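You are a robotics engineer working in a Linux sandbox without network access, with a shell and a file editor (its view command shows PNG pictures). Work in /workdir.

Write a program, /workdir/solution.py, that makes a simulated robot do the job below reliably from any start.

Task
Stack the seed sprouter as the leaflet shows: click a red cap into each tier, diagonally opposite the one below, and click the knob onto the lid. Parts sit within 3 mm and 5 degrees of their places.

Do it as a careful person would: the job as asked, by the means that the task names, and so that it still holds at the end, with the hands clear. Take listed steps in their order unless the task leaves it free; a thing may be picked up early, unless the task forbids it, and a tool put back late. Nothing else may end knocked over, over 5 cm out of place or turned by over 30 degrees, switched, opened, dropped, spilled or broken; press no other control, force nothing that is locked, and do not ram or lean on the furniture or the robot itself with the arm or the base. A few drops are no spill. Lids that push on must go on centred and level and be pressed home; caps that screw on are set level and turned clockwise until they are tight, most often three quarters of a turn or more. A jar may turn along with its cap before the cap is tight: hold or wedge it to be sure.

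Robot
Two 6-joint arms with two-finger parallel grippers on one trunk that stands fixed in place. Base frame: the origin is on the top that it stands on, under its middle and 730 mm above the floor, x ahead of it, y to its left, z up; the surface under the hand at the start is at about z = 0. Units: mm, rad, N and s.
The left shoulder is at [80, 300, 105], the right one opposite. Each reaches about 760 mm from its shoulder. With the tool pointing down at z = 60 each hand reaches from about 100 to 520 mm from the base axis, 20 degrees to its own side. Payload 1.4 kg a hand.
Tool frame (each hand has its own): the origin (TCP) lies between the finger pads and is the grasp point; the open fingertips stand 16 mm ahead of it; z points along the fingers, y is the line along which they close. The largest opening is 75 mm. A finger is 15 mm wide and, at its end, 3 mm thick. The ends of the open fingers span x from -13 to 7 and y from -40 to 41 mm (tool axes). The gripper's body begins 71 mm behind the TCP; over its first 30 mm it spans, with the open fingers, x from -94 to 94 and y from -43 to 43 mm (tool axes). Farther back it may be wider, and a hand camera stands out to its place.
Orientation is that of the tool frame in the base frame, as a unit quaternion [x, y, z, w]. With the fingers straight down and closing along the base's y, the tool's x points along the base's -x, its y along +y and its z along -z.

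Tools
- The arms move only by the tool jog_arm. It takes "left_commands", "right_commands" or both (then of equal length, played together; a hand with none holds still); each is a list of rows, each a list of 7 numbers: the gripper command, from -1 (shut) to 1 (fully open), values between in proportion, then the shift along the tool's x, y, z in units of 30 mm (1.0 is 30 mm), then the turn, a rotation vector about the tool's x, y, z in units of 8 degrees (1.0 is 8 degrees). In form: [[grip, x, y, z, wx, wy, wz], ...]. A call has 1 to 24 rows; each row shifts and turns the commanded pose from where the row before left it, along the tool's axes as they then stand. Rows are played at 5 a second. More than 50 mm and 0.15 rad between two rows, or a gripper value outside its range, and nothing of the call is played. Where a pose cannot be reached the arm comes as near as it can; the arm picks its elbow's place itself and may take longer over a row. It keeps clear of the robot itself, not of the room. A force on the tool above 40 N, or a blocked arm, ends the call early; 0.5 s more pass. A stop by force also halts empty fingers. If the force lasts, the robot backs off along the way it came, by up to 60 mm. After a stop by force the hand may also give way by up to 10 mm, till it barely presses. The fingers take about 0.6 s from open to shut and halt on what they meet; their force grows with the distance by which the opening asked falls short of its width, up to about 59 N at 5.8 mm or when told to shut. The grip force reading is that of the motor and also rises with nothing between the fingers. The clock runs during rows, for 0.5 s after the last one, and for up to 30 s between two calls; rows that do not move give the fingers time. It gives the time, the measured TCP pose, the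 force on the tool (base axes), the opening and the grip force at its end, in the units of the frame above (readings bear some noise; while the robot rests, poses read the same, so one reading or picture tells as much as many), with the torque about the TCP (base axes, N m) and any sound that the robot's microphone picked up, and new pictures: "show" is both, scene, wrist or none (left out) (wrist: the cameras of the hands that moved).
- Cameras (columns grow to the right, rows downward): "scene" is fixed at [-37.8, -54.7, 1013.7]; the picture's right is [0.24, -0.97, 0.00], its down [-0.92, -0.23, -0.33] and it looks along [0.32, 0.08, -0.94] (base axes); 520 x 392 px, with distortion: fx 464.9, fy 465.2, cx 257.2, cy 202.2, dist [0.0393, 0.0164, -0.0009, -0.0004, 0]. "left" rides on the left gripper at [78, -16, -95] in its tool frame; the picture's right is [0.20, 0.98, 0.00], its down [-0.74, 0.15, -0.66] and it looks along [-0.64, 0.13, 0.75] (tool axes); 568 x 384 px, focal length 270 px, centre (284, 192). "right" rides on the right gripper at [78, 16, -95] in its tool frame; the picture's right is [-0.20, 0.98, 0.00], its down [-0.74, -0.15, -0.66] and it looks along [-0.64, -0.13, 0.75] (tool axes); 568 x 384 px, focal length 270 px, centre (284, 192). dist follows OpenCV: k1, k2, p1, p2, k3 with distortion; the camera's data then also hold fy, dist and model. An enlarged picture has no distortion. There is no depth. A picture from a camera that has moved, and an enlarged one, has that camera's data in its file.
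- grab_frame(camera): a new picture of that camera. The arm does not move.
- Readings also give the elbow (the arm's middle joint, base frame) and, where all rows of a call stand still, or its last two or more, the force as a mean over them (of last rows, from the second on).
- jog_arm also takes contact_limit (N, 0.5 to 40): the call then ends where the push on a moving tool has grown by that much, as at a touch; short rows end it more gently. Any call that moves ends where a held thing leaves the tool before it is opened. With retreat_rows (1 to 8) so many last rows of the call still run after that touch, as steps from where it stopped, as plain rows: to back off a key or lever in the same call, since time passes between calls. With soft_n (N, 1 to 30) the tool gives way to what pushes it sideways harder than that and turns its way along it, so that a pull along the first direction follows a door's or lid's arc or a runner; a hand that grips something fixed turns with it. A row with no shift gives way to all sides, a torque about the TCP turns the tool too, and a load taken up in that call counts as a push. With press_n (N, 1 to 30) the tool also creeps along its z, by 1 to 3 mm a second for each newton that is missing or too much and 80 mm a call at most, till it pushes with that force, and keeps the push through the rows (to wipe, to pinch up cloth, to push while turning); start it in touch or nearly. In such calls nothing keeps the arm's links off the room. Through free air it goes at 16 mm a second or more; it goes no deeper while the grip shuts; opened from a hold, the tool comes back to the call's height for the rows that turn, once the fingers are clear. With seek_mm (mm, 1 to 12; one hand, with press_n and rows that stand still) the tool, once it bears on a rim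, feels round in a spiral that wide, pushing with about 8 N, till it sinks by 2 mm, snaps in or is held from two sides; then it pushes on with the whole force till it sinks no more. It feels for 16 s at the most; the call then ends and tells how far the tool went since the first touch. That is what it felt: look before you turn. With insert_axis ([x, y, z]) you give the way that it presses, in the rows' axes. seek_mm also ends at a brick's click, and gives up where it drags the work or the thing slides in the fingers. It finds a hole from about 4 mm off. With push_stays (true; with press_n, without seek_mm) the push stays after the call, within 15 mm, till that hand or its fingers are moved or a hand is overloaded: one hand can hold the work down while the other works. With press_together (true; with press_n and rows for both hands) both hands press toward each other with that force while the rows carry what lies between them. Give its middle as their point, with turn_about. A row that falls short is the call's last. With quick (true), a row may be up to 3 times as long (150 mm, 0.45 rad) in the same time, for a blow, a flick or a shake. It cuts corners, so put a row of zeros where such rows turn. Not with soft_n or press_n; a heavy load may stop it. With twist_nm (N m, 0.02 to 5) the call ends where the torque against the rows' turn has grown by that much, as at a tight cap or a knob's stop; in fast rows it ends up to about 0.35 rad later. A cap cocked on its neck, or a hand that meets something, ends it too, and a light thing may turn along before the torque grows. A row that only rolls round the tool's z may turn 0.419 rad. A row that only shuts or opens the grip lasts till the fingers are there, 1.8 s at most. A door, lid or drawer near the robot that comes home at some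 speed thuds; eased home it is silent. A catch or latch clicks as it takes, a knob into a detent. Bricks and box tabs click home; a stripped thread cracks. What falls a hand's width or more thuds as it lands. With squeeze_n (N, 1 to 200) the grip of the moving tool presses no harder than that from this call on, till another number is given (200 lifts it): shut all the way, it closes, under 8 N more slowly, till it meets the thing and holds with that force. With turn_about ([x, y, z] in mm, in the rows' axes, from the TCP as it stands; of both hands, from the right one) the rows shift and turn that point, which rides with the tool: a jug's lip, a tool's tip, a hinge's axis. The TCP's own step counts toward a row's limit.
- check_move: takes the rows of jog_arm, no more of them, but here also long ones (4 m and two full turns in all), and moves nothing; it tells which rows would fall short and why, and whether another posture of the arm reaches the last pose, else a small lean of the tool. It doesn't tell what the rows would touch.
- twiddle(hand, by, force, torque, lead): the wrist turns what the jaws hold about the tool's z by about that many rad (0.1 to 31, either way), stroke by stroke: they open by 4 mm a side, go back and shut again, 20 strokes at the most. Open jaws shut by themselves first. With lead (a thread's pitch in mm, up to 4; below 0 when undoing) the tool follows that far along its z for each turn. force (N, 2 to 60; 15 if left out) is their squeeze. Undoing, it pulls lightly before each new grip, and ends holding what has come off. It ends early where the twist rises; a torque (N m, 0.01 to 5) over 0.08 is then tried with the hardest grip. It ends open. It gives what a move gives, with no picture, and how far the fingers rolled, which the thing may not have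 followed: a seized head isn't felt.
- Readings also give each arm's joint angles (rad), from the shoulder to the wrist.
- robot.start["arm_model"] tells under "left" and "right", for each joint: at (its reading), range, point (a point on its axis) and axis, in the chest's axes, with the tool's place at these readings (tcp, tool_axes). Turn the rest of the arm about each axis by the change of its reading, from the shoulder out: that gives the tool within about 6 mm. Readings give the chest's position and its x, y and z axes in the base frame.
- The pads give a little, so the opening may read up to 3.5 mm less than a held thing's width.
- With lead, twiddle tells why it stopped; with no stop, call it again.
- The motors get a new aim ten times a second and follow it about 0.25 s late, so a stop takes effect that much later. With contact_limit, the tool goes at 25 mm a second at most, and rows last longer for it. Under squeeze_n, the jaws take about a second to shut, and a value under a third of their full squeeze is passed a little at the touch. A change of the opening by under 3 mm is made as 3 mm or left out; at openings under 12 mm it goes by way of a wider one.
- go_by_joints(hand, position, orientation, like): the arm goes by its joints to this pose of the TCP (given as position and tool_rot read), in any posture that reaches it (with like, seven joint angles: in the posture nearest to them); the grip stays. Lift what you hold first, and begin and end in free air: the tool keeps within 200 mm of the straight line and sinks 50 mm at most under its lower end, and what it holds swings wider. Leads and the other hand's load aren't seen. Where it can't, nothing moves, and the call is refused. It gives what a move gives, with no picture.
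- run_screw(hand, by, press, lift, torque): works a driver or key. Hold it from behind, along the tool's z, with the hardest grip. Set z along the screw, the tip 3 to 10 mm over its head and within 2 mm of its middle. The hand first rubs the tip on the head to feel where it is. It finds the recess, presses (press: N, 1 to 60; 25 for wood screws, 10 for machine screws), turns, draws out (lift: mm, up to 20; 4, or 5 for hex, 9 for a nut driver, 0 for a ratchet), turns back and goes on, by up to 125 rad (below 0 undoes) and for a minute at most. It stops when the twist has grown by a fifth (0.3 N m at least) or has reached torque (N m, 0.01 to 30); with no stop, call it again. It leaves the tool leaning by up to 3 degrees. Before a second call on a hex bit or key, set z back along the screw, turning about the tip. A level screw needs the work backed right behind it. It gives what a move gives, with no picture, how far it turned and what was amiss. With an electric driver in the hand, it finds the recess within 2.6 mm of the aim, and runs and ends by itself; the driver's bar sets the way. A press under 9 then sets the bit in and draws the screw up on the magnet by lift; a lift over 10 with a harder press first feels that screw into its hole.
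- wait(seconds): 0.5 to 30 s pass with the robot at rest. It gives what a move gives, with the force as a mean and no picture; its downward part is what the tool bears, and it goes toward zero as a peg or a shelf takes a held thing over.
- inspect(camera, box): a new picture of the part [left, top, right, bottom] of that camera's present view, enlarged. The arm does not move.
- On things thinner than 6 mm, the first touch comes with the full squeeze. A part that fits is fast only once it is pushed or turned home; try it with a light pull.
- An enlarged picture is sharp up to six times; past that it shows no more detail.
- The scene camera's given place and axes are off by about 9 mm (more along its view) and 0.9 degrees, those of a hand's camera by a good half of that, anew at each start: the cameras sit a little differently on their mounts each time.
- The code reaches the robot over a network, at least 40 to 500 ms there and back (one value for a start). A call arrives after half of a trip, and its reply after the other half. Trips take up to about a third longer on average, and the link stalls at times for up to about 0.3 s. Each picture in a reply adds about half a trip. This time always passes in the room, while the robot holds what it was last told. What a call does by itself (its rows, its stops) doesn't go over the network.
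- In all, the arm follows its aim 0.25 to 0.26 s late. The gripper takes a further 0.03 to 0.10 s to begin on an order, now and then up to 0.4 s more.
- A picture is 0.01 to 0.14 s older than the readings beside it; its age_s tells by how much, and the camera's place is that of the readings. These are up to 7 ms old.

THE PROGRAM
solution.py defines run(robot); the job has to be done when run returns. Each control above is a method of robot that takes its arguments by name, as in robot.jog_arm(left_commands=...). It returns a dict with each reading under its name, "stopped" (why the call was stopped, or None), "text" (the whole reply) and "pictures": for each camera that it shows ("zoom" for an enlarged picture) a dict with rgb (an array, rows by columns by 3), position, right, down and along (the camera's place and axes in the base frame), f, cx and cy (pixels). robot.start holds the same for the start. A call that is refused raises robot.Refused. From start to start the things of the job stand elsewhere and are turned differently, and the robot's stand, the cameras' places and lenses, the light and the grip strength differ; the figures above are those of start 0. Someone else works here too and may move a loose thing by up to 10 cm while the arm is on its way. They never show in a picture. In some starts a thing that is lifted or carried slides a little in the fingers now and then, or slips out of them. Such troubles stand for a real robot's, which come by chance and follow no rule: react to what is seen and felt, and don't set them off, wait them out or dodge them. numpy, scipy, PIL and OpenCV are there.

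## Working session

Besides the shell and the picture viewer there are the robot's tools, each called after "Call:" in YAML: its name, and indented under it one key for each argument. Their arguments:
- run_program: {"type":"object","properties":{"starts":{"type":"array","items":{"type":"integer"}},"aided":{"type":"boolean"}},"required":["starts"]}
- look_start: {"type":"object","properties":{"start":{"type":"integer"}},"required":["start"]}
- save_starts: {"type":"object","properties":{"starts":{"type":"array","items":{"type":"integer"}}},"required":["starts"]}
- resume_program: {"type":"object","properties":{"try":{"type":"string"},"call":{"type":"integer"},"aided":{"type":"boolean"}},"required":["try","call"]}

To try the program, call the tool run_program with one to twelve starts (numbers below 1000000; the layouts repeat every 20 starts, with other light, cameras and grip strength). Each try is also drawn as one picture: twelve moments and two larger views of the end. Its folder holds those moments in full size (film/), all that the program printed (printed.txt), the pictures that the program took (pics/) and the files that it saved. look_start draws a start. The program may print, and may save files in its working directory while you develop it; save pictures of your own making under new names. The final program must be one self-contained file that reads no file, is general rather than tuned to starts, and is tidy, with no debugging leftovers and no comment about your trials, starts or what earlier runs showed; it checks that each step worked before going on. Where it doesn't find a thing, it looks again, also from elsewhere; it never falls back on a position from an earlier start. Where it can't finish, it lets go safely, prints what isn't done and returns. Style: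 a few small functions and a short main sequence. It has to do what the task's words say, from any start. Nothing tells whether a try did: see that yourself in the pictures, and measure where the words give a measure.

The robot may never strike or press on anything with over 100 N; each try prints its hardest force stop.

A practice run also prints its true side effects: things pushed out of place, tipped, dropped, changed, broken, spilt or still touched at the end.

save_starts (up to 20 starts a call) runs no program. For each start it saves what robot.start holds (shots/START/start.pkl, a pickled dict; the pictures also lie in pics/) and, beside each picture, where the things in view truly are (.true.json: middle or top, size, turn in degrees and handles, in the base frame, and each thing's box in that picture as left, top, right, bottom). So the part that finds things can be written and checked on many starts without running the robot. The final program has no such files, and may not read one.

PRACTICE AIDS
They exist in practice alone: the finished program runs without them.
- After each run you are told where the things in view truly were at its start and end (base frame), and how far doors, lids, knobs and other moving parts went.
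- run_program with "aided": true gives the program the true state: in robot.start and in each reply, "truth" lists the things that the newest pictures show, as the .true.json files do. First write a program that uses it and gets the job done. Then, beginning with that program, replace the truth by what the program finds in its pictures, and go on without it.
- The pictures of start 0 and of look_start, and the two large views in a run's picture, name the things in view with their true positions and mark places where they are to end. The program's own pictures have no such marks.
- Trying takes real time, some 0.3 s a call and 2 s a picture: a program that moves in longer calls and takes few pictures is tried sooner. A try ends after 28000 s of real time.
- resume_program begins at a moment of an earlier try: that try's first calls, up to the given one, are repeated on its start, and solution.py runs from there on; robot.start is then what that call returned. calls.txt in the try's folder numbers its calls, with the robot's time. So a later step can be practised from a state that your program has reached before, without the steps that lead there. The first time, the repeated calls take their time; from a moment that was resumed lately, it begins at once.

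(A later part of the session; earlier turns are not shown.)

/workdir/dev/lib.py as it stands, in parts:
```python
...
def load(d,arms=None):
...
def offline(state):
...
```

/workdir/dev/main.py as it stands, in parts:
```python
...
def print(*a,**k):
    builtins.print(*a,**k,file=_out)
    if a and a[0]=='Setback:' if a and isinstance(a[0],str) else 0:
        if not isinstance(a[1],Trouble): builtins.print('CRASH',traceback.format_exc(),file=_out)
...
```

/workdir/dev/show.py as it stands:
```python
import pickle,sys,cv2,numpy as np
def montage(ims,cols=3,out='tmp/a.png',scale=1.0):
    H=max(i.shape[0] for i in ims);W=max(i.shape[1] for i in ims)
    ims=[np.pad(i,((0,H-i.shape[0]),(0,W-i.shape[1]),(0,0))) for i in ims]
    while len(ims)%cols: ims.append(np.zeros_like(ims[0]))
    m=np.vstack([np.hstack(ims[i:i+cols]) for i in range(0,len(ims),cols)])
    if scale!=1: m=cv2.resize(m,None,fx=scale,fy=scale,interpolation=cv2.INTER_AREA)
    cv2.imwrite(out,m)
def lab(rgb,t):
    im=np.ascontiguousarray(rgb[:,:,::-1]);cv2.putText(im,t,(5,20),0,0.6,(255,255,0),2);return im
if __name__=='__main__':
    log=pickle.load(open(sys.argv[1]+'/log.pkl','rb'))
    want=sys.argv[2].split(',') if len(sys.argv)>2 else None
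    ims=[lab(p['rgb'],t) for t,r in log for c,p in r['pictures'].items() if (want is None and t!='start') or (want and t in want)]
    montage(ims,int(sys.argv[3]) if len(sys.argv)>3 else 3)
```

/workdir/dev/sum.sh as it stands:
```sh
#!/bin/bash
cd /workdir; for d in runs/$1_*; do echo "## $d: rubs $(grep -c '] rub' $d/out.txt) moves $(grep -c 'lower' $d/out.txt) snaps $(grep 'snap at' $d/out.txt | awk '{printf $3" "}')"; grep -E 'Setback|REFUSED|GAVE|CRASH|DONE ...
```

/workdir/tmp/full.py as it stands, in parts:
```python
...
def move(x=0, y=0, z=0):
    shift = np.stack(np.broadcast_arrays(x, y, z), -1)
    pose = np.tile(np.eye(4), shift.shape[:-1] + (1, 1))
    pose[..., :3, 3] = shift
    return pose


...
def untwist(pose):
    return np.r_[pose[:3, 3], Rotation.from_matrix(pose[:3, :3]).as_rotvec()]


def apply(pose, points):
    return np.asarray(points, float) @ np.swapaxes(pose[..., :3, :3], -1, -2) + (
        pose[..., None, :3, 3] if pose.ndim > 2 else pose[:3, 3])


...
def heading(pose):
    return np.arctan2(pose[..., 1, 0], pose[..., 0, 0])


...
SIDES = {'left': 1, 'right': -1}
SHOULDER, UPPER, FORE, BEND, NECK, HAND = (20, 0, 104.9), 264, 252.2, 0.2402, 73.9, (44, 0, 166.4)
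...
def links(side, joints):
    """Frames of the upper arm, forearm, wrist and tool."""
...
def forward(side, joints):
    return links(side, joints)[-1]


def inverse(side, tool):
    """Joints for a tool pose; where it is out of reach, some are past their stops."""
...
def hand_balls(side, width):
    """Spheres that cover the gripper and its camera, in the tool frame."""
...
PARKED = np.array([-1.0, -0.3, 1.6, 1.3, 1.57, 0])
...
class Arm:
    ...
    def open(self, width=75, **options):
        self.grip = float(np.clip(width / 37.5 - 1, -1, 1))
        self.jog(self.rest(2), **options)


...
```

```bash
cd /workdir && dev/sum.sh 029 150 8; grep -h -E "DRIFT|snap at" runs/029_*/out.txt | cut -c1-150 | sed 's/\.0//g'; tail -50 runs/029_start48/out.txt | grep -v DRIFT | cut -c1-170 | head -24
```

```text
## runs/029_start46: rubs 1 moves 14 snaps 17 17 17 17 
  [call 253 jog_arm says: stopped in row 11 (right hand): the held thing left the tool; the commanded pose is now the measured one ]
Setback: the right arm stopped on its way: stopped in row 11 (right hand): the held thing left the tool; the commanded pose is now the measured one
DONE calls 766 cpu 73
END b(0,0,25;0/0) t(0,1,65;270/0) t(0,2,102;90/0) c(17,38,132;73/0) t(0,2,139;270/0) l(1,2,166;0/0) k(1,2,179;188/0)
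## runs/029_start48: rubs 1 moves 8 snaps 17 17 
Setback: the right hand does not get to its place
Setback: the right hand does not get to its place
Setback: the right hand does not get to its place
Setback: the right hand does not get to its place
Setback: the right hand does not get to its place
Setback: the right hand does not get to its place
Setback: the right hand does not get to its place
Setback: the right hand does not get to its place
## runs/029_start72: rubs 1 moves 14 snaps 20 23 17 23 
DONE calls 749 cpu 48
END b(0,0,25;0/0) c(-6,38,58;257/0) t(0,-1,65;90/0) c(6,-41,95;330/0) t(0,-2,102;270/0) c(-7,37,132;352/0) t(-1,-3,139;90/0) l(-1,-2,166;90/0) k(-1,-2
## runs/029_start78: rubs 1 moves 11 snaps 26 23 23 20 
  [call 222 go_by_joints REFUSED it found no way there; nothing moved ]
  [call 224 go_by_joints REFUSED it found no way there; nothing moved ]
  [call 226 go_by_joints REFUSED it found no way there; nothing moved ]
  [call 228 go_by_joints REFUSED it found no way there; nothing moved ]
  [call 230 go_by_joints REFUSED it found no way there; nothing moved ]
  [call 232 go_by_joints REFUSED it found no way there; nothing moved ]
  [call 234 go_by_joints REFUSED it found no way there; nothing moved ]
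Setback: the right hand does not get to its place
   DRIFT pre right r 0.89 0.46 tool 0 0 0 [(0, 342, -164), (43, 342, -164)]
    snap at 17 F [-0.6 -1.4 15.2] moved [-1.6 -0.9 -2.7] slack 0.19
   DRIFT snap right r 0.89 0.46 tool -1.7 -1.2 -2.7 [(0, 342, -164), (43, 342, -164)]
   DRIFT back right r 0.89 0.46 tool 0.2 0.9 -1.1 [(0, 342, -164), (43, 342, -163)]
   DRIFT free right r 0.89 0.46 tool -0.1 1.5 33 [(0, 342, -164), (43, 342, -163)]
   DRIFT pre right r 0.89 0.46 tool 0 0 0 [(0, 342, -164), (80, 341, -163), (43, 342, -163)]
    snap at 17 F [-0.1 -0.9 17. ] moved [-0.2 -0.4 -1.6] slack 0.36
   DRIFT snap right r 0.89 0.46 tool -0.2 -0.4 -1.6 [(0, 342, -164), (80, 341, -163), (43, 342, -163)]
   DRIFT back right r 0.89 0.46 tool -0 0.2 -0.8 [(0, 342, -164), (80, 341, -163), (43, 342, -163)]
   DRIFT free right r 0.89 0.46 tool 0 -0.4 34.3 [(0, 342, -164), (80, 341, -163), (43, 342, -163)]
   DRIFT pre right r 0.89 0.46 tool 0 0 0 [(0, 342, -164), (80, 342, -162), (117, 342, -161), (43, 342, -163)]
    snap at 17 F [-0.8  0.5 15.2] moved [-0.9 -0.7 -2.3] slack 0.32
   DRIFT snap right r 0.89 0.46 tool -1 -0.8 -2.3 [(0, 342, -164), (80, 342, -162), (117, 342, -161), (43, 342, -163)]
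   DRIFT back right r 0.89 0.46 tool -0.6 0.2 -0.8 [(0, 342, -164), (80, 342, -162), (117, 342, -161), (43, 342, -163)]
   DRIFT free right r 0.89 0.46 tool -0.7 -0.2 36 [(0, 342, -164), (80, 342, -162), (117, 342, -161), (43, 342, -163)]
   DRIFT pre right r 0.89 0.46 tool 0 0 0 [(0, 342, -164), (80, 342, -162), (117, 342, -162), (43, 342, -163), (154, 3
    snap at 17 F [-1.4  1.  15.8] moved [-2.  -0.8 -2.6] slack 0.23
   DRIFT snap right r 0.89 0.46 tool -2.5 -1.2 -2.7 [(0, 342, -164), (80, 342, -162), (117, 342, -162), (43, 342, -163), (154.
   DRIFT back right r 0.89 0.46 tool 0.8 -0.2 -0.7 [(0, 342, -164), (80, 342, -162), (117, 342, -162), (43, 342, -163), (154
   DRIFT free right r 0.89 0.46 tool 0.6 0.2 34.9 [(0, 342, -164), (80, 342, -162), (117, 342, -162), (43, 342, -163), (154,
   DRIFT pre left r 0.61 -0.80 tool 0 0 0 [(0, 300, -31), (43, 300, -30)]
    snap at 17 F [-1.8  1.  16.8] moved [-1.3  0.  -1.6] slack 0.34
   DRIFT snap left r 0.61 -0.80 tool -1.5 0.1 -1.6 [(0, 300, -31), (43, 300, -30)]
   DRIFT back left r 0.61 -0.80 tool 0.9 0.6 -1.1 [(0, 300, -31), (43, 300, -30)]
   DRIFT free left r 0.61 -0.80 tool 0.5 0.1 33.2 [(0, 300, -31), (43, 300, -30)]
   DRIFT pre right r 0.70 0.72 tool 0 0 0 [(0, 300, -31), (80, 300, -32), (43, 300, -31)]
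    snap at 17 F [-0.7  0.2 17.2] moved [-0.5 -0.3 -1.9] slack 0.32
   DRIFT snap right r 0.70 0.72 tool -0.6 -0.4 -1.9 [(0, 300, -31), (80, 300, -32), (43, 300, -31)]
   DRIFT back right r 0.70 0.72 tool -0.4 0.1 -0.9 [(0, 300, -31), (80, 300, -32), (43, 300, -31)]
   DRIFT free right r 0.70 0.72 tool -0.5 0.6 33.5 [(0, 300, -31), (80, 300, -32), (43, 300, -31)]
   DRIFT pre left r 0.47 -0.88 tool 0 0 0 [(0, 245, -28), (43, 244, -29)]
    snap at 20 F [ 0.2  1.  16.8] moved [-0.7 -0.5 -3.8] slack 0.54
   DRIFT snap left r 0.47 -0.88 tool -0.9 -0.5 -3.8 [(0, 245, -28), (43, 244, -29)]
   DRIFT back left r 0.47 -0.88 tool 0.2 1.2 -0.7 [(0, 245, -28), (43, 244, -29)]
   DRIFT free left r 0.47 -0.88 tool 0.1 1.7 32.7 [(0, 245, -28), (43, 244, -29)]
   DRIFT pre right r 0.52 0.85 tool 0 0 0 [(0, 245, -28), (80, 246, -29), (43, 245, -28)]
    snap at 23 F [ 1.2 -2.3 21.4] moved [-0.9 -0.1 -2.5] slack 0.35
   DRIFT snap right r 0.52 0.85 tool -0.9 -0.2 -2.5 [(0, 245, -28), (80, 246, -29), (43, 245, -28)]
   DRIFT back right r 0.52 0.85 tool 0.6 -0.2 -1 [(0, 245, -28), (80, 246, -28), (43, 245, -28)]
   DRIFT free right r 0.52 0.85 tool 1.4 0.2 34.3 [(0, 245, -28), (80, 246, -28), (43, 245, -28)]
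   DRIFT pre left r 0.48 -0.88 tool 0 0 0 [(0, 245, -28), (117, 246, -29), (80, 246, -29), (43, 245, -28)]
    snap at 17 F [-0.4  0.7 12.7] moved [-1.6 -0.5 -3.6] slack 0.34
   DRIFT snap left r 0.48 -0.88 tool -1.9 -0.5 -3.7 [(0, 245, -28), (117, 246, -29), (80, 246, -29), (43, 245, -28)]
   DRIFT back left r 0.48 -0.88 tool -0.3 -0.1 -0.9 [(0, 245, -28), (117, 246, -29), (80, 246, -29), (43, 245, -28)]
   DRIFT free left r 0.48 -0.88 tool 0.1 0.6 36.1 [(0, 245, -28), (117, 246, -29), (80, 246, -29), (43, 245, -28)]
   DRIFT pre right r 0.52 0.85 tool 0 0 0 [(0, 244, -28), (117, 243, -31), (80, 244, -30), (43, 244, -29), (154, 243
    snap at 23 F [-0.3  0.1 19.5] moved [-1.  -2.3 -5.1] slack 0.20
   DRIFT snap right r 0.52 0.85 tool -1.3 -3.1 -5.2 [(0, 244, -28), (117, 243, -31), (80, 244, -30), (43, 244, -29), (154, 2
   DRIFT back right r 0.52 0.85 tool -0.6 1.3 -1.2 [(0, 244, -28), (117, 243, -31), (80, 244, -30), (43, 244, -29), (154, 24
   DRIFT free right r 0.52 0.85 tool -0.4 0.9 34 [(0, 244, -28), (117, 243, -31), (80, 244, -30), (43, 244, -29), (154, 24
   DRIFT pre right r 10 09 tool 0 0 0 []
    snap at 26 F [-1.   0.9 20.9] moved [-1.  -2.  -4.1] slack 0.50
   DRIFT snap right r 10 09 tool -1.1 -2.2 -4.1 []
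   DRIFT back right r 10 09 tool -0.4 1.8 -0.5 []
   DRIFT free right r 10 09 tool 0.2 1.9 34.1 []
   DRIFT pre right r 10 09 tool 0 0 0 []
    snap at 23 F [-0.3 -0.5 20.2] moved [-1.2  1.9 -3. ] slack 0.38
   DRIFT snap right r 10 09 tool -1.3 2.1 -3 []
   DRIFT back right r 10 09 tool 0.1 -0.8 0 []
   DRIFT free right r 10 09 tool 0.5 -1 34.6 []
   DRIFT pre right r 10 08 tool 0 0 0 []
    snap at 23 F [ 0.3  0.  19.1] moved [-1.1  0.1 -3.2] slack 0.30
   DRIFT snap right r 10 08 tool -1.2 0 -3.2 []
   DRIFT back right r 10 08 tool 0.4 -0.4 -0.5 []
   DRIFT free right r 10 08 tool -0.3 0.3 34.2 []
   DRIFT pre right r 10 08 tool 0 0 0 [(80, 294, -276), (154, 293, -276)]
    snap at 20 F [ 0.5  0.1 16.4] moved [-2.7 -0.2 -3.8] slack 0.21
   DRIFT snap right r 10 08 tool -3.1 -0.2 -3.9 [(80, 294, -276), (154, 293, -276)]
   DRIFT back right r 10 08 tool 1.5 -0 0.3 [(117, 294, -276), (80, 294, -276), (154, 294, -276)]
   DRIFT free right r 10 08 tool 1.6 -0.2 35.5 [(117, 294, -276), (80, 294, -276), (154, 294, -276)]
  [508 #92] confirm cap share 1.00 [-2.1  0.   0.5 -0.3  0.4  0.1] w 29.0
Setback: the right hand does not get to its place
PLAN cap right -0.22 lean 19  w 42 from [ 185.2 -376.1   10.9] to [ 260.  -460.     2.9] tilts -23 49
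  [525 #93] confirm cap share 0.97 [-0.2 -0.4  0.6 -0.1 -0.6  0.2] w 42.0
Setback: the right hand does not get to its place
PLAN cap right -0.09 lean 19  w 42 from [ 185.  -376.5   11.6] to [140.   35.    2.9] tilts -22 49
  [541 #94] confirm cap share 0.97 [ 0.3  0.2 -0.4  0.  -0.6  0.1] w 42.0
Setback: the right hand does not get to its place
PLAN cap right -0.19 lean 19  w 42 from [ 185.3 -376.3   11.3] to [ 305.  -295.    12.9] tilts -22 49
  [558 #95] confirm cap share 0.96 [ 0.4  0.3 -0.   0.1 -0.2  0.2] w 42.0
Setback: the right hand does not get to its place
PLAN cap right -0.28 lean 19  w 42 from [ 185.7 -376.1   11.3] to [ 395.  -475.     2.9] tilts -25 45
  [575 #96] confirm cap share 0.97 [-0.4  0.   0.3 -0.1  0.1  0.1] w 42.0
Setback: the right hand does not get to its place
PLAN cap right -0.15 lean 19  w 42 from [ 185.3 -376.    11.6] to [ 305.  -250.    12.9] tilts -25 45
  [591 #97] confirm cap share 0.93 [-0.  -0.4  0.1  0.1  0.4  0.1] w 42.0
Setback: the right hand does not get to its place
PLAN cap right -0.15 lean 19  w 42 from [ 185.3 -376.5   11.6] to [ 305.  -520.     2.9] tilts -26 45
  [608 #98] confirm cap share 0.92 [-0.6 -0.5 -0.3  0.1  0.1  0.2] w 42.0
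Setback: the right hand does not get to its place
PLAN cap right -0.05 lean 19  w 42 from [ 184.7 -376.9   11.3] to [125.  -55.    2.9] tilts -22 49
  [624 #99] confirm cap share 0.96 [ 0.3  0.2 -0.   0.  -0.3  0.1] w 42.0
Setback: the right hand does not get to its place
PLAN cap right -0.12 lean 19  w 42 from [ 185.  -376.8   11.4] to [ 215.  -505.     2.9] tilts -22 49
```

```bash
cd /workdir && grep -v DRIFT runs/029_start48/out.txt | grep -n -E "cap|Setback" | cut -c1-170 | sed -n 1,40p; grep -E "^(4[5-9][0-9]|5[0-3][0-9]) " runs/029_start48/calls.txt | tr '\n' ';' | cut -c1-1500
```

```text
13:  [161 #57] examine cap True [ 187.2 -376.2   10.5] lean 90 yaw 148 ([179.0, -376.0, 9.0], 150.0, 90, [0.0, 18.0])
14:  [167 #59] examine cap True [245.2 365.4  19.3] lean 91 yaw 180 ([222.0, 371.0, 19.0], -178.0, 90, [10.0, 28.0])
15:  [171 #61] examine cap True [329.4 403.8  19.4] lean 90 yaw 173 ([305.0, 411.0, 19.0], 173.0, 90, [10.0, 28.0])
28:===== cap 2
29:PLAN cap right -0.65 lean 19  w 28 from [ 187.2 -376.2   10.5] to [170.  -70.    2.9] tilts -22 49
30:PLAN cap left -0.16 lean 19  w 42 from [245.2 365.4  19.3] to [260.  455.    2.9] tilts -23 49
31:PLAN cap left 0.98 lean 90  w 42 from [329.4 403.8  19.4] to [335. 380.  19.] tilts 2 2
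32:  [219 #68] confirm cap share 0.99 [-1.2  0.2  0.1  0.3  0.2  0.1] w 42.3
33:  [238] lower cap rest 0.5 [0.8 0.2] ([311.0, 399.0, 19.0], -142.0, 90, [10.0, 28.0])
34:  [247 #70] examine cap True [332.2 391.   18.3] lean 89 yaw 100 ([309.0, 399.0, 19.0], -169.0, 90, [8.0, 30.0])
35:PLAN cap right -0.65 lean 19  w 28 from [ 187.2 -376.2   10.5] to [170.  -70.    2.9] tilts -22 49
36:PLAN cap left -0.16 lean 19  w 42 from [245.2 365.4  19.3] to [260.  455.    2.9] tilts -23 49
37:PLAN cap left 0.61 lean 12  w 42 from [332.2 391.   18.3] to [335.  380.   11.9] tilts -29 48
38:  [250 #71] confirm cap share 0.94 [-1.1 -0.4  2.3 -0.3  1.6  0. ] w 41.5
39:  [277] lower cap rest 0.9 [3.7 0.6] ([316.0, 389.0, 23.0], 163.0, 11, [10.0, 35.0])
40:  [286 #73] examine cap True [337.8 381.1  20.1] lean 1 yaw 56 ([314.0, 389.0, 21.0], 164.0, 0, [10.0, 32.0])
41:PLAN cap right -0.65 lean 19  w 28 from [ 187.2 -376.2   10.5] to [170.  -70.    2.9] tilts -22 49
42:PLAN cap left -0.16 lean 19  w 42 from [245.2 365.4  19.3] to [260.  455.    2.9] tilts -23 49
43:PLAN cap left 0.95 last  w 42 from [337.8 381.1  20.1] to [312.5   7.4  48.9] tilts 7 8
44:  [289 #74] confirm cap share 0.99 [-0.5 -0.5  0.4  0.2 -1.3  0. ] w 41.5
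45:  [305 #75] check_hold cap share 1.00 [ 0.2 -0.3  0.  -0.2 -0.3  0.1] w 16.8
47:  [321] lower cap rest 0.3 [-0.1 -0.8] ([297.0, 9.0, 59.0], 22.0, 0, [48.0, 70.0])
59:===== cap 4
60:PLAN cap right -0.61 lean 19  w 28 from [ 187.2 -376.2   10.5] to [ 260.  -460.     2.9] tilts -22 49
61:PLAN cap left -0.11 lean 19  w 42 from [245.2 365.4  19.3] to [275.  125.    2.9] tilts -23 49
62:  [375 #81] confirm cap share 0.98 [-3.5 -3.2  0.7 -0.7  0.1  0.1] w 41.8
63:  [397] lower cap rest -1.6 [1.  0.1] ([261.0, 133.0, 13.0], -144.0, 19, [-1.0, 27.0])
64:  [406 #83] examine cap True [272.5 123.4   9.4] lean 0 yaw -47 ([254.0, 130.0, 11.0], -136.0, 0, [0.0, 22.0])
65:PLAN cap right -0.61 lean 19  w 28 from [ 187.2 -376.2   10.5] to [ 260.  -460.     2.9] tilts -22 49
66:PLAN cap right 0.85 last  w 42 from [272.5 123.4   9.4] to [318.8 -79.2  84.5] tilts 12 12
67:  [412 #84] confirm cap share 0.99 [ 1.6  7.5  5.  -0.4 -1.  -0.2] w 41.8
68:  [428 #85] check_hold cap share 1.00 [ 0.5 -0.4  1.3  0.1  0.1  0. ] w 17.1
70:  [441] lower cap rest 11.8 [-0.2  1.2] ([304.0, -71.0, 109.0], -55.0, 1, [97.0, 120.0])
71:  [442 #87] check_hold cap share 1.00 [-0.1 -0.   0.1 -0.3  0.2 -0. ] w 17.1
83:===== cap 6
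84:PLAN cap right 0.33 lean 90  w 28 from [ 187.2 -376.2   10.5] to [ 260. -460.    9.] tilts -14 -14
85:  [508 #92] confirm cap share 1.00 [-2.1  0.   0.5 -0.3  0.4  0.1] w 29.0
86:Setback: the right hand does not get to its place
87:PLAN cap right -0.22 lean 19  w 42 from [ 185.2 -376.1   10.9] to [ 260.  -460.     2.9] tilts -23 49
88:  [525 #93] confirm cap share 0.97 [-0.2 -0.4  0.6 -0.1 -0.6  0.2] w 42.0
450 812.8 s go_by_joints;451 812.9 s grab_frame;452 813.9 s go_by_joints;453 814.0 s grab_frame;454 814.9 s go_by_joints;455 816.2 s jog_arm;456 817.0 s go_by_joints;457 817.9 s go_by_joints;458 818.8 s go_by_joints;459 818.9 s grab_frame;460 820.2 s jog_arm;461 825.7 s jog_arm;462 827.7 s jog_arm;463 833.1 s jog_arm;464 834.6 s jog_arm;465 834.7 s inspect;466 835.9 s jog_arm;467 841.3 s jog_arm;468 842.8 s jog_arm;469 842.9 s inspect;470 843.9 s go_by_joints;471 844.8 s go_by_joints;472 845.6 s go_by_joints;473 846.5 s go_by_joints;474 847.3 s go_by_joints;475 848.2 s go_by_joints;476 849.0 s go_by_joints;477 849.9 s go_by_joints;478 850.7 s go_by_joints;479 853.0 s jog_arm;480 853.9 s go_by_joints;481 854.8 s go_by_joints;482 855.6 s go_by_joints;483 861.1 s jog_arm;484 863.6 s jog_arm;485 863.7 s inspect;486 864.7 s go_by_joints;487 865.5 s go_by_joints;488 866.4 s go_by_joints;489 867.2 s go_by_joints;490 868.1 s go_by_joints;491 868.9 s go_by_joints;492 869.7 s go_by_joints;493 870.6 s go_by_joints;494 871.4 s go_by_joints;495 872.3 s go_by_joints;496 873.1 s go_by_joints;497 874.0 s go_by_joints;498 874.8 s go_by_joints;499 876.0 s jog_arm;500 876.9 s go_by_joints;501 877.8 s go_by_joints;502 878.6 s go_by_joints;503 878.8 s inspect;504 882.1 s jog_arm;505 887.6 s jog_arm;506 889.6 s jog_arm;507 893.0 s jog_arm;508 893.2 s inspect;509 894.1 s go_by_joints;510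 895.0 s go_by_joints;511 895.8 s go_by_joints;512 896.7 s go_by_joints;513 897.5 s go_by_joints;514 898.3 s go_b
```

View /workdir/runs/029_start48/film.png

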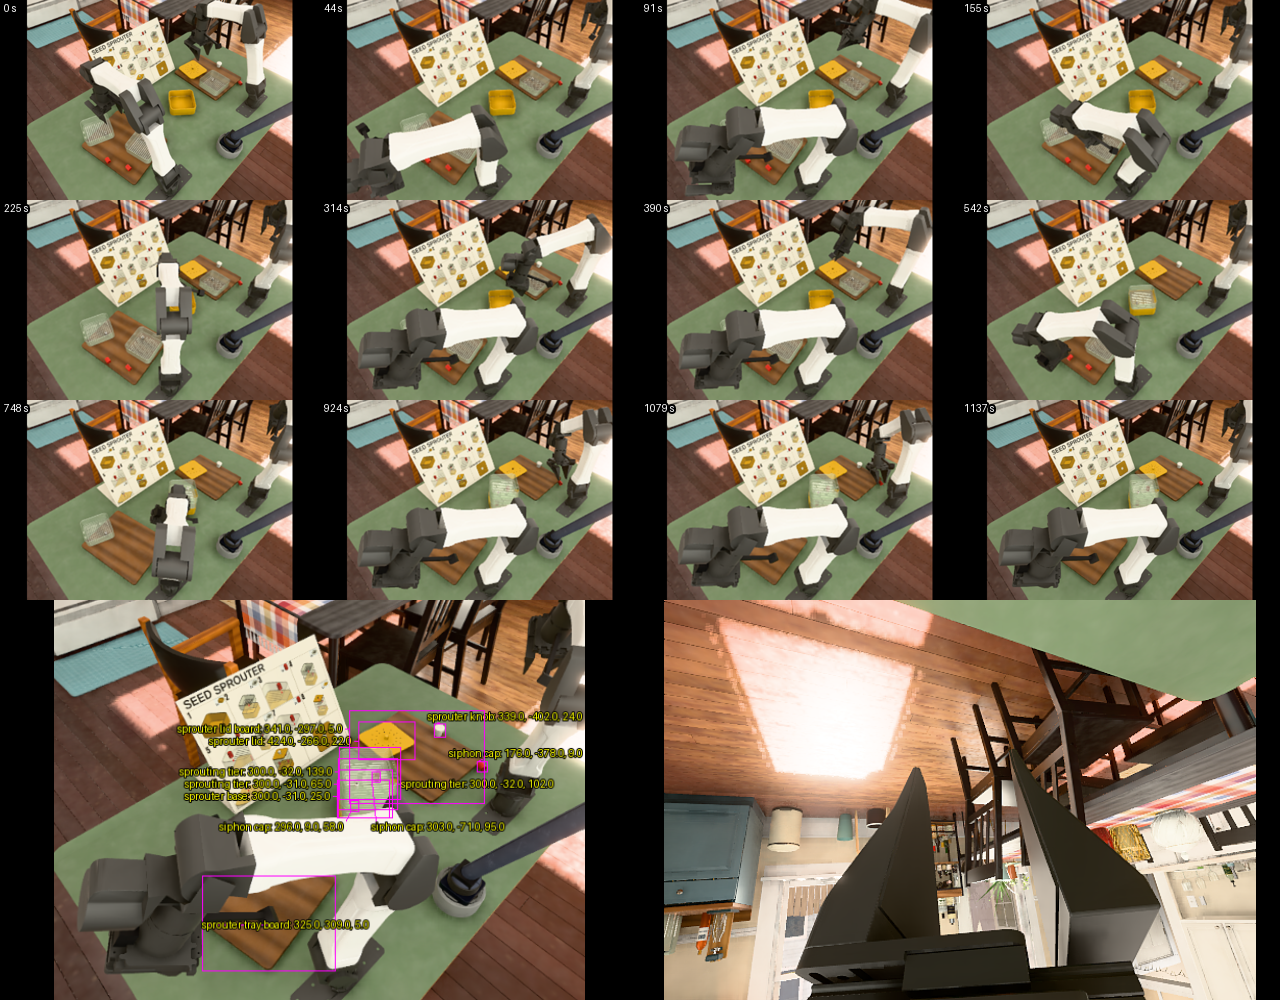

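```bash
cd /workdir && head -27 runs/029_start48/out.txt | cut -c1-170; cat > tmp/q.py <<'E'
exec(open('/workdir/dev/lib.py').read())
for d in sorted(glob.glob('runs/02[89]*')):
    if not os.path.exists(d+'/sv.pkl'): continue
    w,A=offline(d+'/sv.pkl');L=pickle.load(open(d+'/log.pkl','rb'));T={}
    for e in L[:50]:
        for t in e['truth'] or []:
            if 'board' in t['name']: T[t['name']]=t
    s=''
    for b in w.boards:
        t=min(T.values(),key=lambda t:norm(b[:2,3]-t['centre'][:2]));s+=' board %s %.0f'%(np.round(b[:2,3]-t['centre'][:2]),(np.degrees(heading(b))-t['yaw']+45)%90-45)
    print(d[-11:],s,*[f'{np.round(np.degrees(a.offset),1)} {np.round(untwist(inv(a.told_mount)@a.mount)[:3])}' for a in A])
E
python3 tmp/q.py
```

```text
state sv.pkl at call 138
  [140 #50] look tier share 0.91 [-1.5  3.7 -0.8 -0.4  0.4  0.1] w 0.0
  [140 #50] examine tier True [ 278.1 -253.7   31. ] lean 1 yaw -91 ([268.0, -252.0, 32.0], -90.0, 0, [10.0, 54.0])
  [144 #51] look tier share 1.00 [-1.5 -4.9 -0.  -0.3 -0.3 -0.2] w 0.0
  [144 #51] examine tier True [268.6 253.   32. ] lean 0 yaw -77 ([249.0, 261.0, 32.0], -76.0, 0, [10.0, 54.0])
  [147 #52] look base share 0.93 [ 0.6  4.4  0.8  0.2  0.7 -0.3] w 0.0
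  [147 #52] examine base True [317.9 -32.2  26.1] lean 1 yaw 49 ([301.0, -32.0, 25.0], -40.0, 0, [0.0, 50.0])
  [149 #53] look lid share 0.38 None w 0.0
  [151 #54] look lid share 1.00 [ 0.2  2.8 -1.3  0.5 -0.3 -0.1] w 0.0
  [151 #54] examine lid True [ 439.  -274.5   20.1] lean 0 yaw 81 ([428.0, -268.0, 22.0], 83.0, 0, [10.0, 33.0])
  [155 #55] look tier share 1.02 [ 0.6 -4.3 -0.2  0.1  0.4 -0.2] w 0.0
  [155 #55] examine tier True [474.7 350.6  31.9] lean 0 yaw 160 ([451.0, 362.0, 32.0], 161.0, 0, [10.0, 54.0])
  [161 #57] examine cap True [ 187.2 -376.2   10.5] lean 90 yaw 148 ([179.0, -376.0, 9.0], 150.0, 90, [0.0, 18.0])
  [167 #59] examine cap True [245.2 365.4  19.3] lean 91 yaw 180 ([222.0, 371.0, 19.0], -178.0, 90, [10.0, 28.0])
  [171 #61] examine cap True [329.4 403.8  19.4] lean 90 yaw 173 ([305.0, 411.0, 19.0], 173.0, 90, [10.0, 28.0])
  [176 #63] examine knob True [ 351.1 -411.2   24.6] lean 1 yaw 50 ([345.0, -405.0, 24.0], 31.0, 0, [10.0, 38.0])
state s0.pkl at call 176
===== tier 1
PLAN tier right 1.00 last  w 27 from [ 278.1 -253.7   31. ] to [317.6 -32.3  44.1] tilts -0 0
PLAN tier left 0.90 last  w 27 from [268.6 253.   32. ] to [317.6 -32.3  44.1] tilts 15 15
PLAN tier left 0.90 last  w 27 from [474.7 350.6  31.9] to [317.6 -32.3  44.1] tilts 15 15
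  [180 #64] confirm base share 1.00 [-2.3  0.1 -0.2  0.7 -0.   0.3] w 27.0
  [184 #65] confirm tier share 0.96 [ 0.8 -0.4  0.4 -0.1 -0.5 -0.4] w 27.0
  [195 #66] check_hold tier share 0.91 [-0.4  0.7  0.4  0.2 -0.2  0.3] w 2.6
  [208] lower tier rest -0.3 [0.9 0.5] ([300.0, -30.0, 66.0], 50.0, 1, [43.0, 89.0])
  [214 #67] confirm tier share 0.94 [-1.  -0.4  0.1  0.6 -0.3  0. ] w 14.8
state s1.pkl at call 214
028_start62  board [ 4. -4.] 0 board [ 3. -3.] 0 [-0.6  0.  -0.5 -0.4 -0.7  4.8] [-1.  3.  4.] [-0.1 -0.3 -0.2 -0.9  0.6 -0.8] [ 2.  0. -4.]
028_start71  board [7. 2.] 0 board [1. 2.] 0 [ 0.3  0.5 -0.4  0.3  2.5  1.6] [-0.  4. 12.] [ 0.7 -0.   0.1 -1.2  0.8  2.4] [ 1. -4. -9.]
028_start72  board [ 2. 15.] 2 board [-30.  15.] 3 [-4.1 -0.2  1.9  6.4 -1.3  0.6] [-1. -4.  9.] [ 2.6 -0.2 -0.2 -0.2 -0.7  2.4] [ 3. -8.  3.]
028_start73  board [4. 4.] 0 board [2. 2.] -0 [-0.3 -0.3  0.2 -0.2  1.   4.9] [ 2. -5. -1.] [ 0.1  0.4 -1.2  0.2  0.   7.5] [ 5. -5.  3.]
028_start74  board [-6. -3.] 0 board [ 0. -3.] 0 [ 0.6 -0.1 -0.2 -0.1  0.2 -0.6] [ 0. -1. -2.] [-1.  -0.1 -0.2  1.8 -0.8 -1.4] [ 0. -3.  5.]
028_start75  board [6. 3.] 0 board [-9.  5.] 1 [-2.   1.4 -1.   2.5 -1.8 -1.9] [ 1. -1.  3.] [ 1.8  1.2 -1.3 -1.   1.3 -4.5] [ 1. -4.  9.]
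028_start76  board [3. 2.] 0 board [0. 5.] -1 [ 0.4 -0.1 -0.4  0.5  2.2 -1.5] [-7.  2.  6.] [ 0.7  0.  -0.4 -0.   2.   4.4] [4. 3. 3.]
028_start77  board [-14.  -7.] -2 board [ 0. -3.] 0 [ 1.4  0.6 -0.6  0.1  1.4 -2.7] [ 1. -1. -5.] [-0.6 -0.2  0.5  2.3  1.7  0.5] [ 3. -4. -1.]
028_start79  board [-3. -3.] 0 board [-5.  4.] 1 [ 0.5  0.4 -0.2  1.2  2.4 -0.1] [-2.  0.  4.] [ 0.3  0.1 -0.4  1.1  1.  -0.6] [-5. -6.  1.]
029_start46  board [9. 7.] 0 board [-6. 10.] 2 [-1.1  0.2 -0.3  2.9  1.3 -2. ] [-6. -4. -5.] [ 1.5 -0.2 -0.4 -1.3 -0.4  0.5] [-2. -0. -1.]
029_start48  board [23. -9.] -2 board [ 9. -3.] -2 [ 1.6  0.1 -0.9 -4.2  1.5  2.2] [-6. -1. -2.] [-1.6 -0.2 -0.5 -1.8 -0.6  3.2] [-2.  3.  4.]
029_start72  board [ 2. 15.] 2 board [-30.  15.] 3 [-4.1 -0.2  2.   6.4 -1.3  0.6] [-1. -4.  8.] [ 2.8 -0.2 -0.2 -0.2 -0.7  2.5] [ 3. -8.  3.]
029_start78  board [-18.  -3.] -0 board [-25.  -8.] -1 [ 0.7  1.1 -0.5  4.3 -0.9 -0.9] [ 2.  1. -3.] [-0.5  0.5  0.9  4.6  0.6 -2.2] [ 1.  3. -1.]
```

```bash
cd /workdir && for r in 029_start78 028_start75 028_start76 028_start77; do echo "## $r"; grep -v -E "DRIFT|examine" runs/$r/out.txt | awk '/REFUSED/{if(p!=1)print "   refused",$2; p=1; next}{p=0; print}' | grep -B5 -A2 -E "refused|does not get" | cut -c1-150 | head -36; done
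```

```text
## 029_start78
===== cap 2
PLAN cap right 0.63 lean 5  w 42 from [139.6 230.3  23.4] to [320.   95.   10.8] tilts 50 -35
PLAN cap right 0.60 lean 5  w 42 from [393.2 103.7  18.3] to [320.   50.   10.8] tilts 47 -39
PLAN cap right 0.60 lean 5  w 42 from [  83.8 -535.    12.7] to [ 365.  -400.     0.8] tilts -37 47
  [219 #67] confirm cap share 0.57 0.00 0.87 [-1.3  7.5  3.1 -0.  -0.   0.2] w 41.8
   refused 222
Setback: the right hand does not get to its place
   refused 237
PLAN cap right 0.62 lean 5  w 42 from [138.3 237.8  26.6] to [320.   95.   10.8] tilts 50 -35
PLAN cap right 0.60 lean 5  w 42 from [393.2 103.7  18.3] to [320.   50.   10.8] tilts 47 -39
PLAN cap right 0.60 lean 5  w 42 from [  83.8 -535.    12.7] to [ 365.  -400.     0.8] tilts -37 47
   refused 242
Setback: the right arm stopped on its way: it fell short
   refused 246
PLAN cap right 0.60 lean 5  w 42 from [138.3 237.8  26.6] to [320.   50.   10.8] tilts 50 -35
PLAN cap right 0.54 lean 5  w 42 from [393.2 103.7  18.3] to [365.  -55.    0.8] tilts 47 -39
PLAN cap right 0.56 lean 5  w 42 from [  83.8 -535.    12.7] to [ 245.  -130.     0.8] tilts -37 47
   refused 251
Setback: the right arm stopped on its way: it fell short
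   refused 255
PLAN cap right 0.57 lean 5  w 42 from [138.3 237.8  26.6] to [245.  -85.    0.8] tilts 46 -39
PLAN cap right 0.55 lean 5  w 42 from [393.2 103.7  18.3] to [320.   95.   10.8] tilts 47 -39
PLAN cap right 0.57 lean 5  w 42 from [  83.8 -535.    12.7] to [ 365.  -400.     0.8] tilts -37 47
   refused 260
Setback: the right arm stopped on its way: it fell short
   refused 264
PLAN cap right 0.59 lean 5  w 42 from [138.3 237.8  26.6] to [155.  -55.    0.8] tilts 46 -39
PLAN cap right 0.54 lean 5  w 42 from [393.2 103.7  18.3] to [230.  -55.    0.8] tilts 47 -39
PLAN cap right 0.54 lean 5  w 42 from [  83.8 -535.    12.7] to [ 350.  -145.     0.8] tilts -37 47
   refused 269
Setback: the right arm stopped on its way: it fell short
   refused 273
PLAN cap right 0.56 lean 5  w 42 from [138.3 237.8  26.6] to [ 245.  -130.     0.8] tilts 46 -39
PLAN cap right 0.51 lean 5  w 42 from [393.2 103.7  18.3] to [275.  -40.    0.8] tilts 47 -39
PLAN cap right 0.55 lean 5  w 42 from [  83.8 -535.    12.7] to [ 245.  -130.     0.8] tilts 49 -35
   refused 278
## 028_start75
  [503 #90] confirm tier share 0.76 [-1.5  0.3 -2.   1.   0.8  0. ] w 14.8
state s5.pkl at call 503
===== cap 6
PLAN cap left 0.02 lean 90  w 28 from [356.5 423.    5.6] to [350. 455.   9.] tilts 3 6
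  [507 #91] confirm cap share 0.86 [-0.7  3.5  1.2 -1.8  0.4 -0. ] w 27.7
Setback: the left hand does not get to its place
PLAN cap left 0.48 lean 90  w 42 from [355.6 426.7   6.7] to [350. 455.   9.] tilts 7 10
  [524 #92] confirm cap share 0.85 [ 0.8 -1.1 -0.1  0.1  0.5 -0. ] w 41.8
Setback: the left hand does not get to its place
PLAN cap left 0.62 lean 90  w 28 from [356.4 425.6   6.6] to [350. 455.   9.] tilts -2 2
  [540 #93] confirm cap share 0.88 [-1.6  0.5 -0.1 -0.3  0.5 -0.1] w 27.5
## 028_start76
===== cap 2
PLAN cap right 0.84 lean 90  w 42 from [ 186.7 -404.2   17.3] to [ 185. -520.    9.] tilts 32 -2
PLAN cap left 0.02 lean 19  w 28 from [242.1 446.1   9.8] to [245.  470.    2.9] tilts -23 49
PLAN cap left 0.50 lean 90 rough w 50.4 from [352.3 438.1   9.5] to [350. 470.   9.] tilts 0 -0
  [229 #74] confirm cap share 0.93 [ 0.9 -2.  -1.9 -0.1  2.4  0.1] w 42.0
   refused 232
  [252] lower cap rest 2.5 [-0.6 -0.5] ([191.0, -512.0, 9.0], 123.0, 90, [0.0, 18.0])
PLAN cap right 0.66 lean 5  w 42 from [ 191.8 -512.2   11.7] to [ 185.  -520.     0.8] tilts 47 -39
## 028_start77
===== cap 2
PLAN cap right 0.53 lean 12  w 42 from [184.3 196.9  20.3] to [125.    5.    1.9] tilts 41 -36
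PLAN cap left -0.17 lean 19  w 42 from [391.  248.9  16.8] to [320.  -40.    2.9] tilts 29 -41
PLAN cap right 0.32 lean 19  w 42 from [ 233.9 -508.1   21.1] to [ 230.  -505.    12.9] tilts -23 49
  [219 #70] confirm cap share 0.94 [-1.6 -0.7  2.2  0.5 -0.1 -0.1] w 41.9
   refused 220
Setback: the right hand does not get to its place
   refused 241
PLAN cap right 0.63 lean 5  w 42 from [182.7 196.3  22.5] to [140.  -40.    0.8] tilts 45 -39
PLAN cap left -0.17 lean 19  w 42 from [391.  248.9  16.8] to [320.  -40.    2.9] tilts 29 -41
PLAN cap right 0.32 lean 19  w 42 from [ 233.9 -508.1   21.1] to [ 230.  -505.    12.9] tilts -23 49
   refused 246
Setback: the right arm stopped on its way: it fell short
   refused 250
PLAN cap right 0.61 lean 5  w 42 from [182.7 196.3  22.5] to [230.  -40.    0.8] tilts 45 -39
PLAN cap left -0.18 lean 19  w 42 from [391.  248.9  16.8] to [320.  -40.    2.9] tilts 29 -41
PLAN cap right 0.30 lean 19  w 42 from [ 233.9 -508.1   21.1] to [ 230.  -505.    12.9] tilts -23 49
   refused 255
Setback: the right arm stopped on its way: it fell short
   refused 259
PLAN cap right 0.61 lean 5  w 42 from [182.7 196.3  22.5] to [200.  -85.    0.8] tilts 45 -39
PLAN cap left 0.97 lean 90  w 42 from [391.  248.9  16.8] to [350. 215.  19.] tilts 1 2
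--
  [296] lower cap rest -3.0 [ 0.1 -0.1] ([429.0, 224.0, 19.0], 166.0, 92, [10.0, 29.0])
PLAN cap right 0.60 lean 5  w 42 from [182.7 196.3  22.5] to [140.  -40.    0.8] tilts 45 -39
PLAN cap left 0.41 lean 12  w 42 from [428.  219.1  18.1] to [230.  -40.    1.9] tilts 42 -36
PLAN cap right 0.29 lean 19  w 42 from [ 233.9 -508.1   21.1] to [ 275.  -505.    12.9] tilts -23 49
  [312 #74] confirm cap share 0.96 [ 0.3 -2.7 -0.   0.2  0.1  0.1] w 41.9
   refused 313
Setback: the right hand does not get to its place
   refused 334
PLAN cap left 0.55 lean 5  w 42 from [183.  193.6  22.5] to [275.  -40.    0.8] tilts 45 -39
PLAN cap left 0.40 lean 5  w 42 from [428.  219.1  18.1] to [275.  -40.    0.8] tilts 50 -35
```

```bash
cd /workdir && cat > tmp/q.py <<'E'
exec(open('/workdir/dev/lib.py').read())
for d,idx in (('029_start78',67),('028_start77',70),('028_start77',74),('028_start76',74)):
    L=pickle.load(open('runs/'+d+'/log.pkl','rb'));e=L[idx];side=SIDES[e['arm']]
    j=e['read'];T=forward(side,j);print(d,e['arm'],j,'tcp',T[:3,3],'z',T[:3,2],'x',T[:3,0])
    for dz in (0,-15,-35):
        jj=inverse(side,move(z=dz)@T);up,fo,wr,to=links(side,jj);b=hand_balls(side,e['width']);P=apply(to,b[:,:3])
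        o=links(-side,PARKED)
        def seg(P,a,c): t=np.clip((P-a)@(c-a)/norm(c-a)**2,0,1);return norm(P-a-t[:,None]*(c-a),axis=1)
        arm=np.concatenate([np.linspace(up[:3,3],fo[:3,3],10),np.linspace(fo[:3,3],wr[:3,3],10),np.linspace(wr[:3,3],apply(wr,[0,0,NECK]),3)])
        r={}
        for n,(a,c) in dict(pole=([0,0,0],[0,0,900]),colL=([60,300,0],[60,300,105]),colR=([60,-300,0],[60,-300,105]),oup=(o[0][:3,3],o[1][:3,3]),ofore=(o[1][:3,3],o[2][:3,3])).items():
            a,c=np.array(a,float),np.array(c,float);dd=seg(P,a,c)-b[:,3];r[n]=(int(dd.min()),b[dd.argmin(),:3].astype(int).tolist(),int(seg(arm,a,c).min()))
        print('  ',dz,r,'low',(P[:,2]-b[:,3]).min().round(),'elbow',fo[:3,3].round(),'wrist',wr[:3,3].round())
E
python3 tmp/q.py; grep -h "says" runs/029_start78/out.txt | head
```

```text
029_start78 right [1.43 0.41 1.74 0.01 1.58 0.05] tcp [135.8 234.6  93.2] z [ 0.12  0.82 -0.55] x [-0.13 -0.54 -0.83]
   0 {'pole': (122, [87, 18, -106], 102), 'colL': (71, [-12, 23, 5], 221), 'colR': (387, [87, 18, -106], 20), 'oup': (61, [-82, 33, -56], 176), 'ofore': (159, [-70, 24, -76], 208)} low 63.0 elbow [  78. -175.  347.] wrist [112.  60. 263.]
   -15 {'pole': (122, [87, 18, -106], 102), 'colL': (71, [-12, 23, 5], 214), 'colR': (387, [87, 18, -106], 20), 'oup': (62, [-82, 33, -56], 178), 'ofore': (172, [-70, 24, -76], 218)} low 48.0 elbow [  79. -170.  344.] wrist [112.  60. 248.]
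   -35 {'pole': (122, [87, 18, -106], 102), 'colL': (69, [-52, 29, -33], 205), 'colR': (387, [87, 18, -106], 20), 'oup': (64, [-82, 33, -56], 182), 'ofore': (190, [-70, 24, -76], 232)} low 28.0 elbow [  80. -163.  341.] wrist [112.  60. 228.]
028_start77 right [1.47 0.94 0.66 1.35 2.2  1.33] tcp [173.5 205.9  79.9] z [ 0.6   0.09 -0.79] x [-0.79 -0.05 -0.61]
   0 {'pole': (185, [-44, 0, -165], 88), 'colL': (75, [87, 18, -106], 177), 'colR': (458, [-18, -24, -76], 19), 'oup': (71, [-44, 0, -165], 106), 'ofore': (119, [-44, 0, -165], 116)} low 63.0 elbow [ 83. -67. 260.] wrist [106. 179. 311.]
   -15 {'pole': (185, [-44, 0, -165], 88), 'colL': (75, [87, 18, -106], 167), 'colR': (457, [-18, -24, -76], 19), 'oup': (73, [-44, 0, -165], 108), 'ofore': (131, [-44, 0, -165], 122)} low 48.0 elbow [ 82. -71. 264.] wrist [106. 179. 296.]
   -35 {'pole': (185, [-44, 0, -165], 89), 'colL': (75, [87, 18, -106], 153), 'colR': (456, [-18, -24, -76], 19), 'oup': (75, [-44, 0, -165], 111), 'ofore': (147, [-44, 0, -165], 133)} low 28.0 elbow [ 82. -72. 267.] wrist [106. 179. 276.]
028_start77 right [1.47 0.94 0.7  1.35 2.29 1.44] tcp [187.3 201.1  78.3] z [ 0.67  0.05 -0.74] x [-0.74  0.05 -0.67]
   0 {'pole': (183, [-44, 0, -165], 89), 'colL': (65, [87, 18, -106], 173), 'colR': (455, [-18, -24, -76], 19), 'oup': (74, [-44, 0, -165], 109), 'ofore': (126, [-44, 0, -165], 119)} low 61.0 elbow [ 83. -68. 261.] wrist [108. 179. 304.]
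   -15 {'pole': (183, [-44, 0, -165], 89), 'colL': (65, [87, 18, -106], 163), 'colR': (454, [-18, -24, -76], 19), 'oup': (76, [-44, 0, -165], 111), 'ofore': (138, [-44, 0, -165], 126)} low 46.0 elbow [ 83. -70. 264.] wrist [108. 179. 289.]
   -35 {'pole': (183, [-44, 0, -165], 89), 'colL': (65, [87, 18, -106], 150), 'colR': (453, [-18, -24, -76], 19), 'oup': (78, [-44, 0, -165], 113), 'ofore': (155, [-44, 0, -165], 138)} low 26.0 elbow [ 83. -72. 266.] wrist [108. 179. 269.]
028_start76 right [-1.   -0.68  2.55  0.97  1.06 -1.04] tcp [ 184.6 -406.4   62.6] z [ 0.55  0.04 -0.83] x [-0.83 -0.11 -0.55]
   0 {'pole': (386, [-18, 24, -76], 178), 'colL': (663, [-18, 24, -76], 525), 'colR': (85, [87, 18, -106], 20), 'oup': (644, [-44, 0, -165], 433), 'ofore': (644, [-44, 0, -165], 433)} low 46.0 elbow [ -18. -177.  311.] wrist [ 117. -390.  296.]
   -15 {'pole': (386, [-18, 24, -76], 179), 'colL': (663, [-18, 24, -76], 527), 'colR': (85, [87, 18, -106], 20), 'oup': (647, [-44, 0, -165], 434), 'ofore': (647, [-44, 0, -165], 434)} low 31.0 elbow [ -17. -179.  312.] wrist [ 117. -390.  281.]
   -35 {'pole': (386, [-18, 24, -76], 182), 'colL': (663, [-18, 24, -76], 531), 'colR': (85, [87, 18, -106], 20), 'oup': (651, [-44, 0, -165], 437), 'ofore': (652, [-44, 0, -165], 437)} low 11.0 elbow [ -15. -182.  315.] wrist [ 117. -390.  261.]
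```

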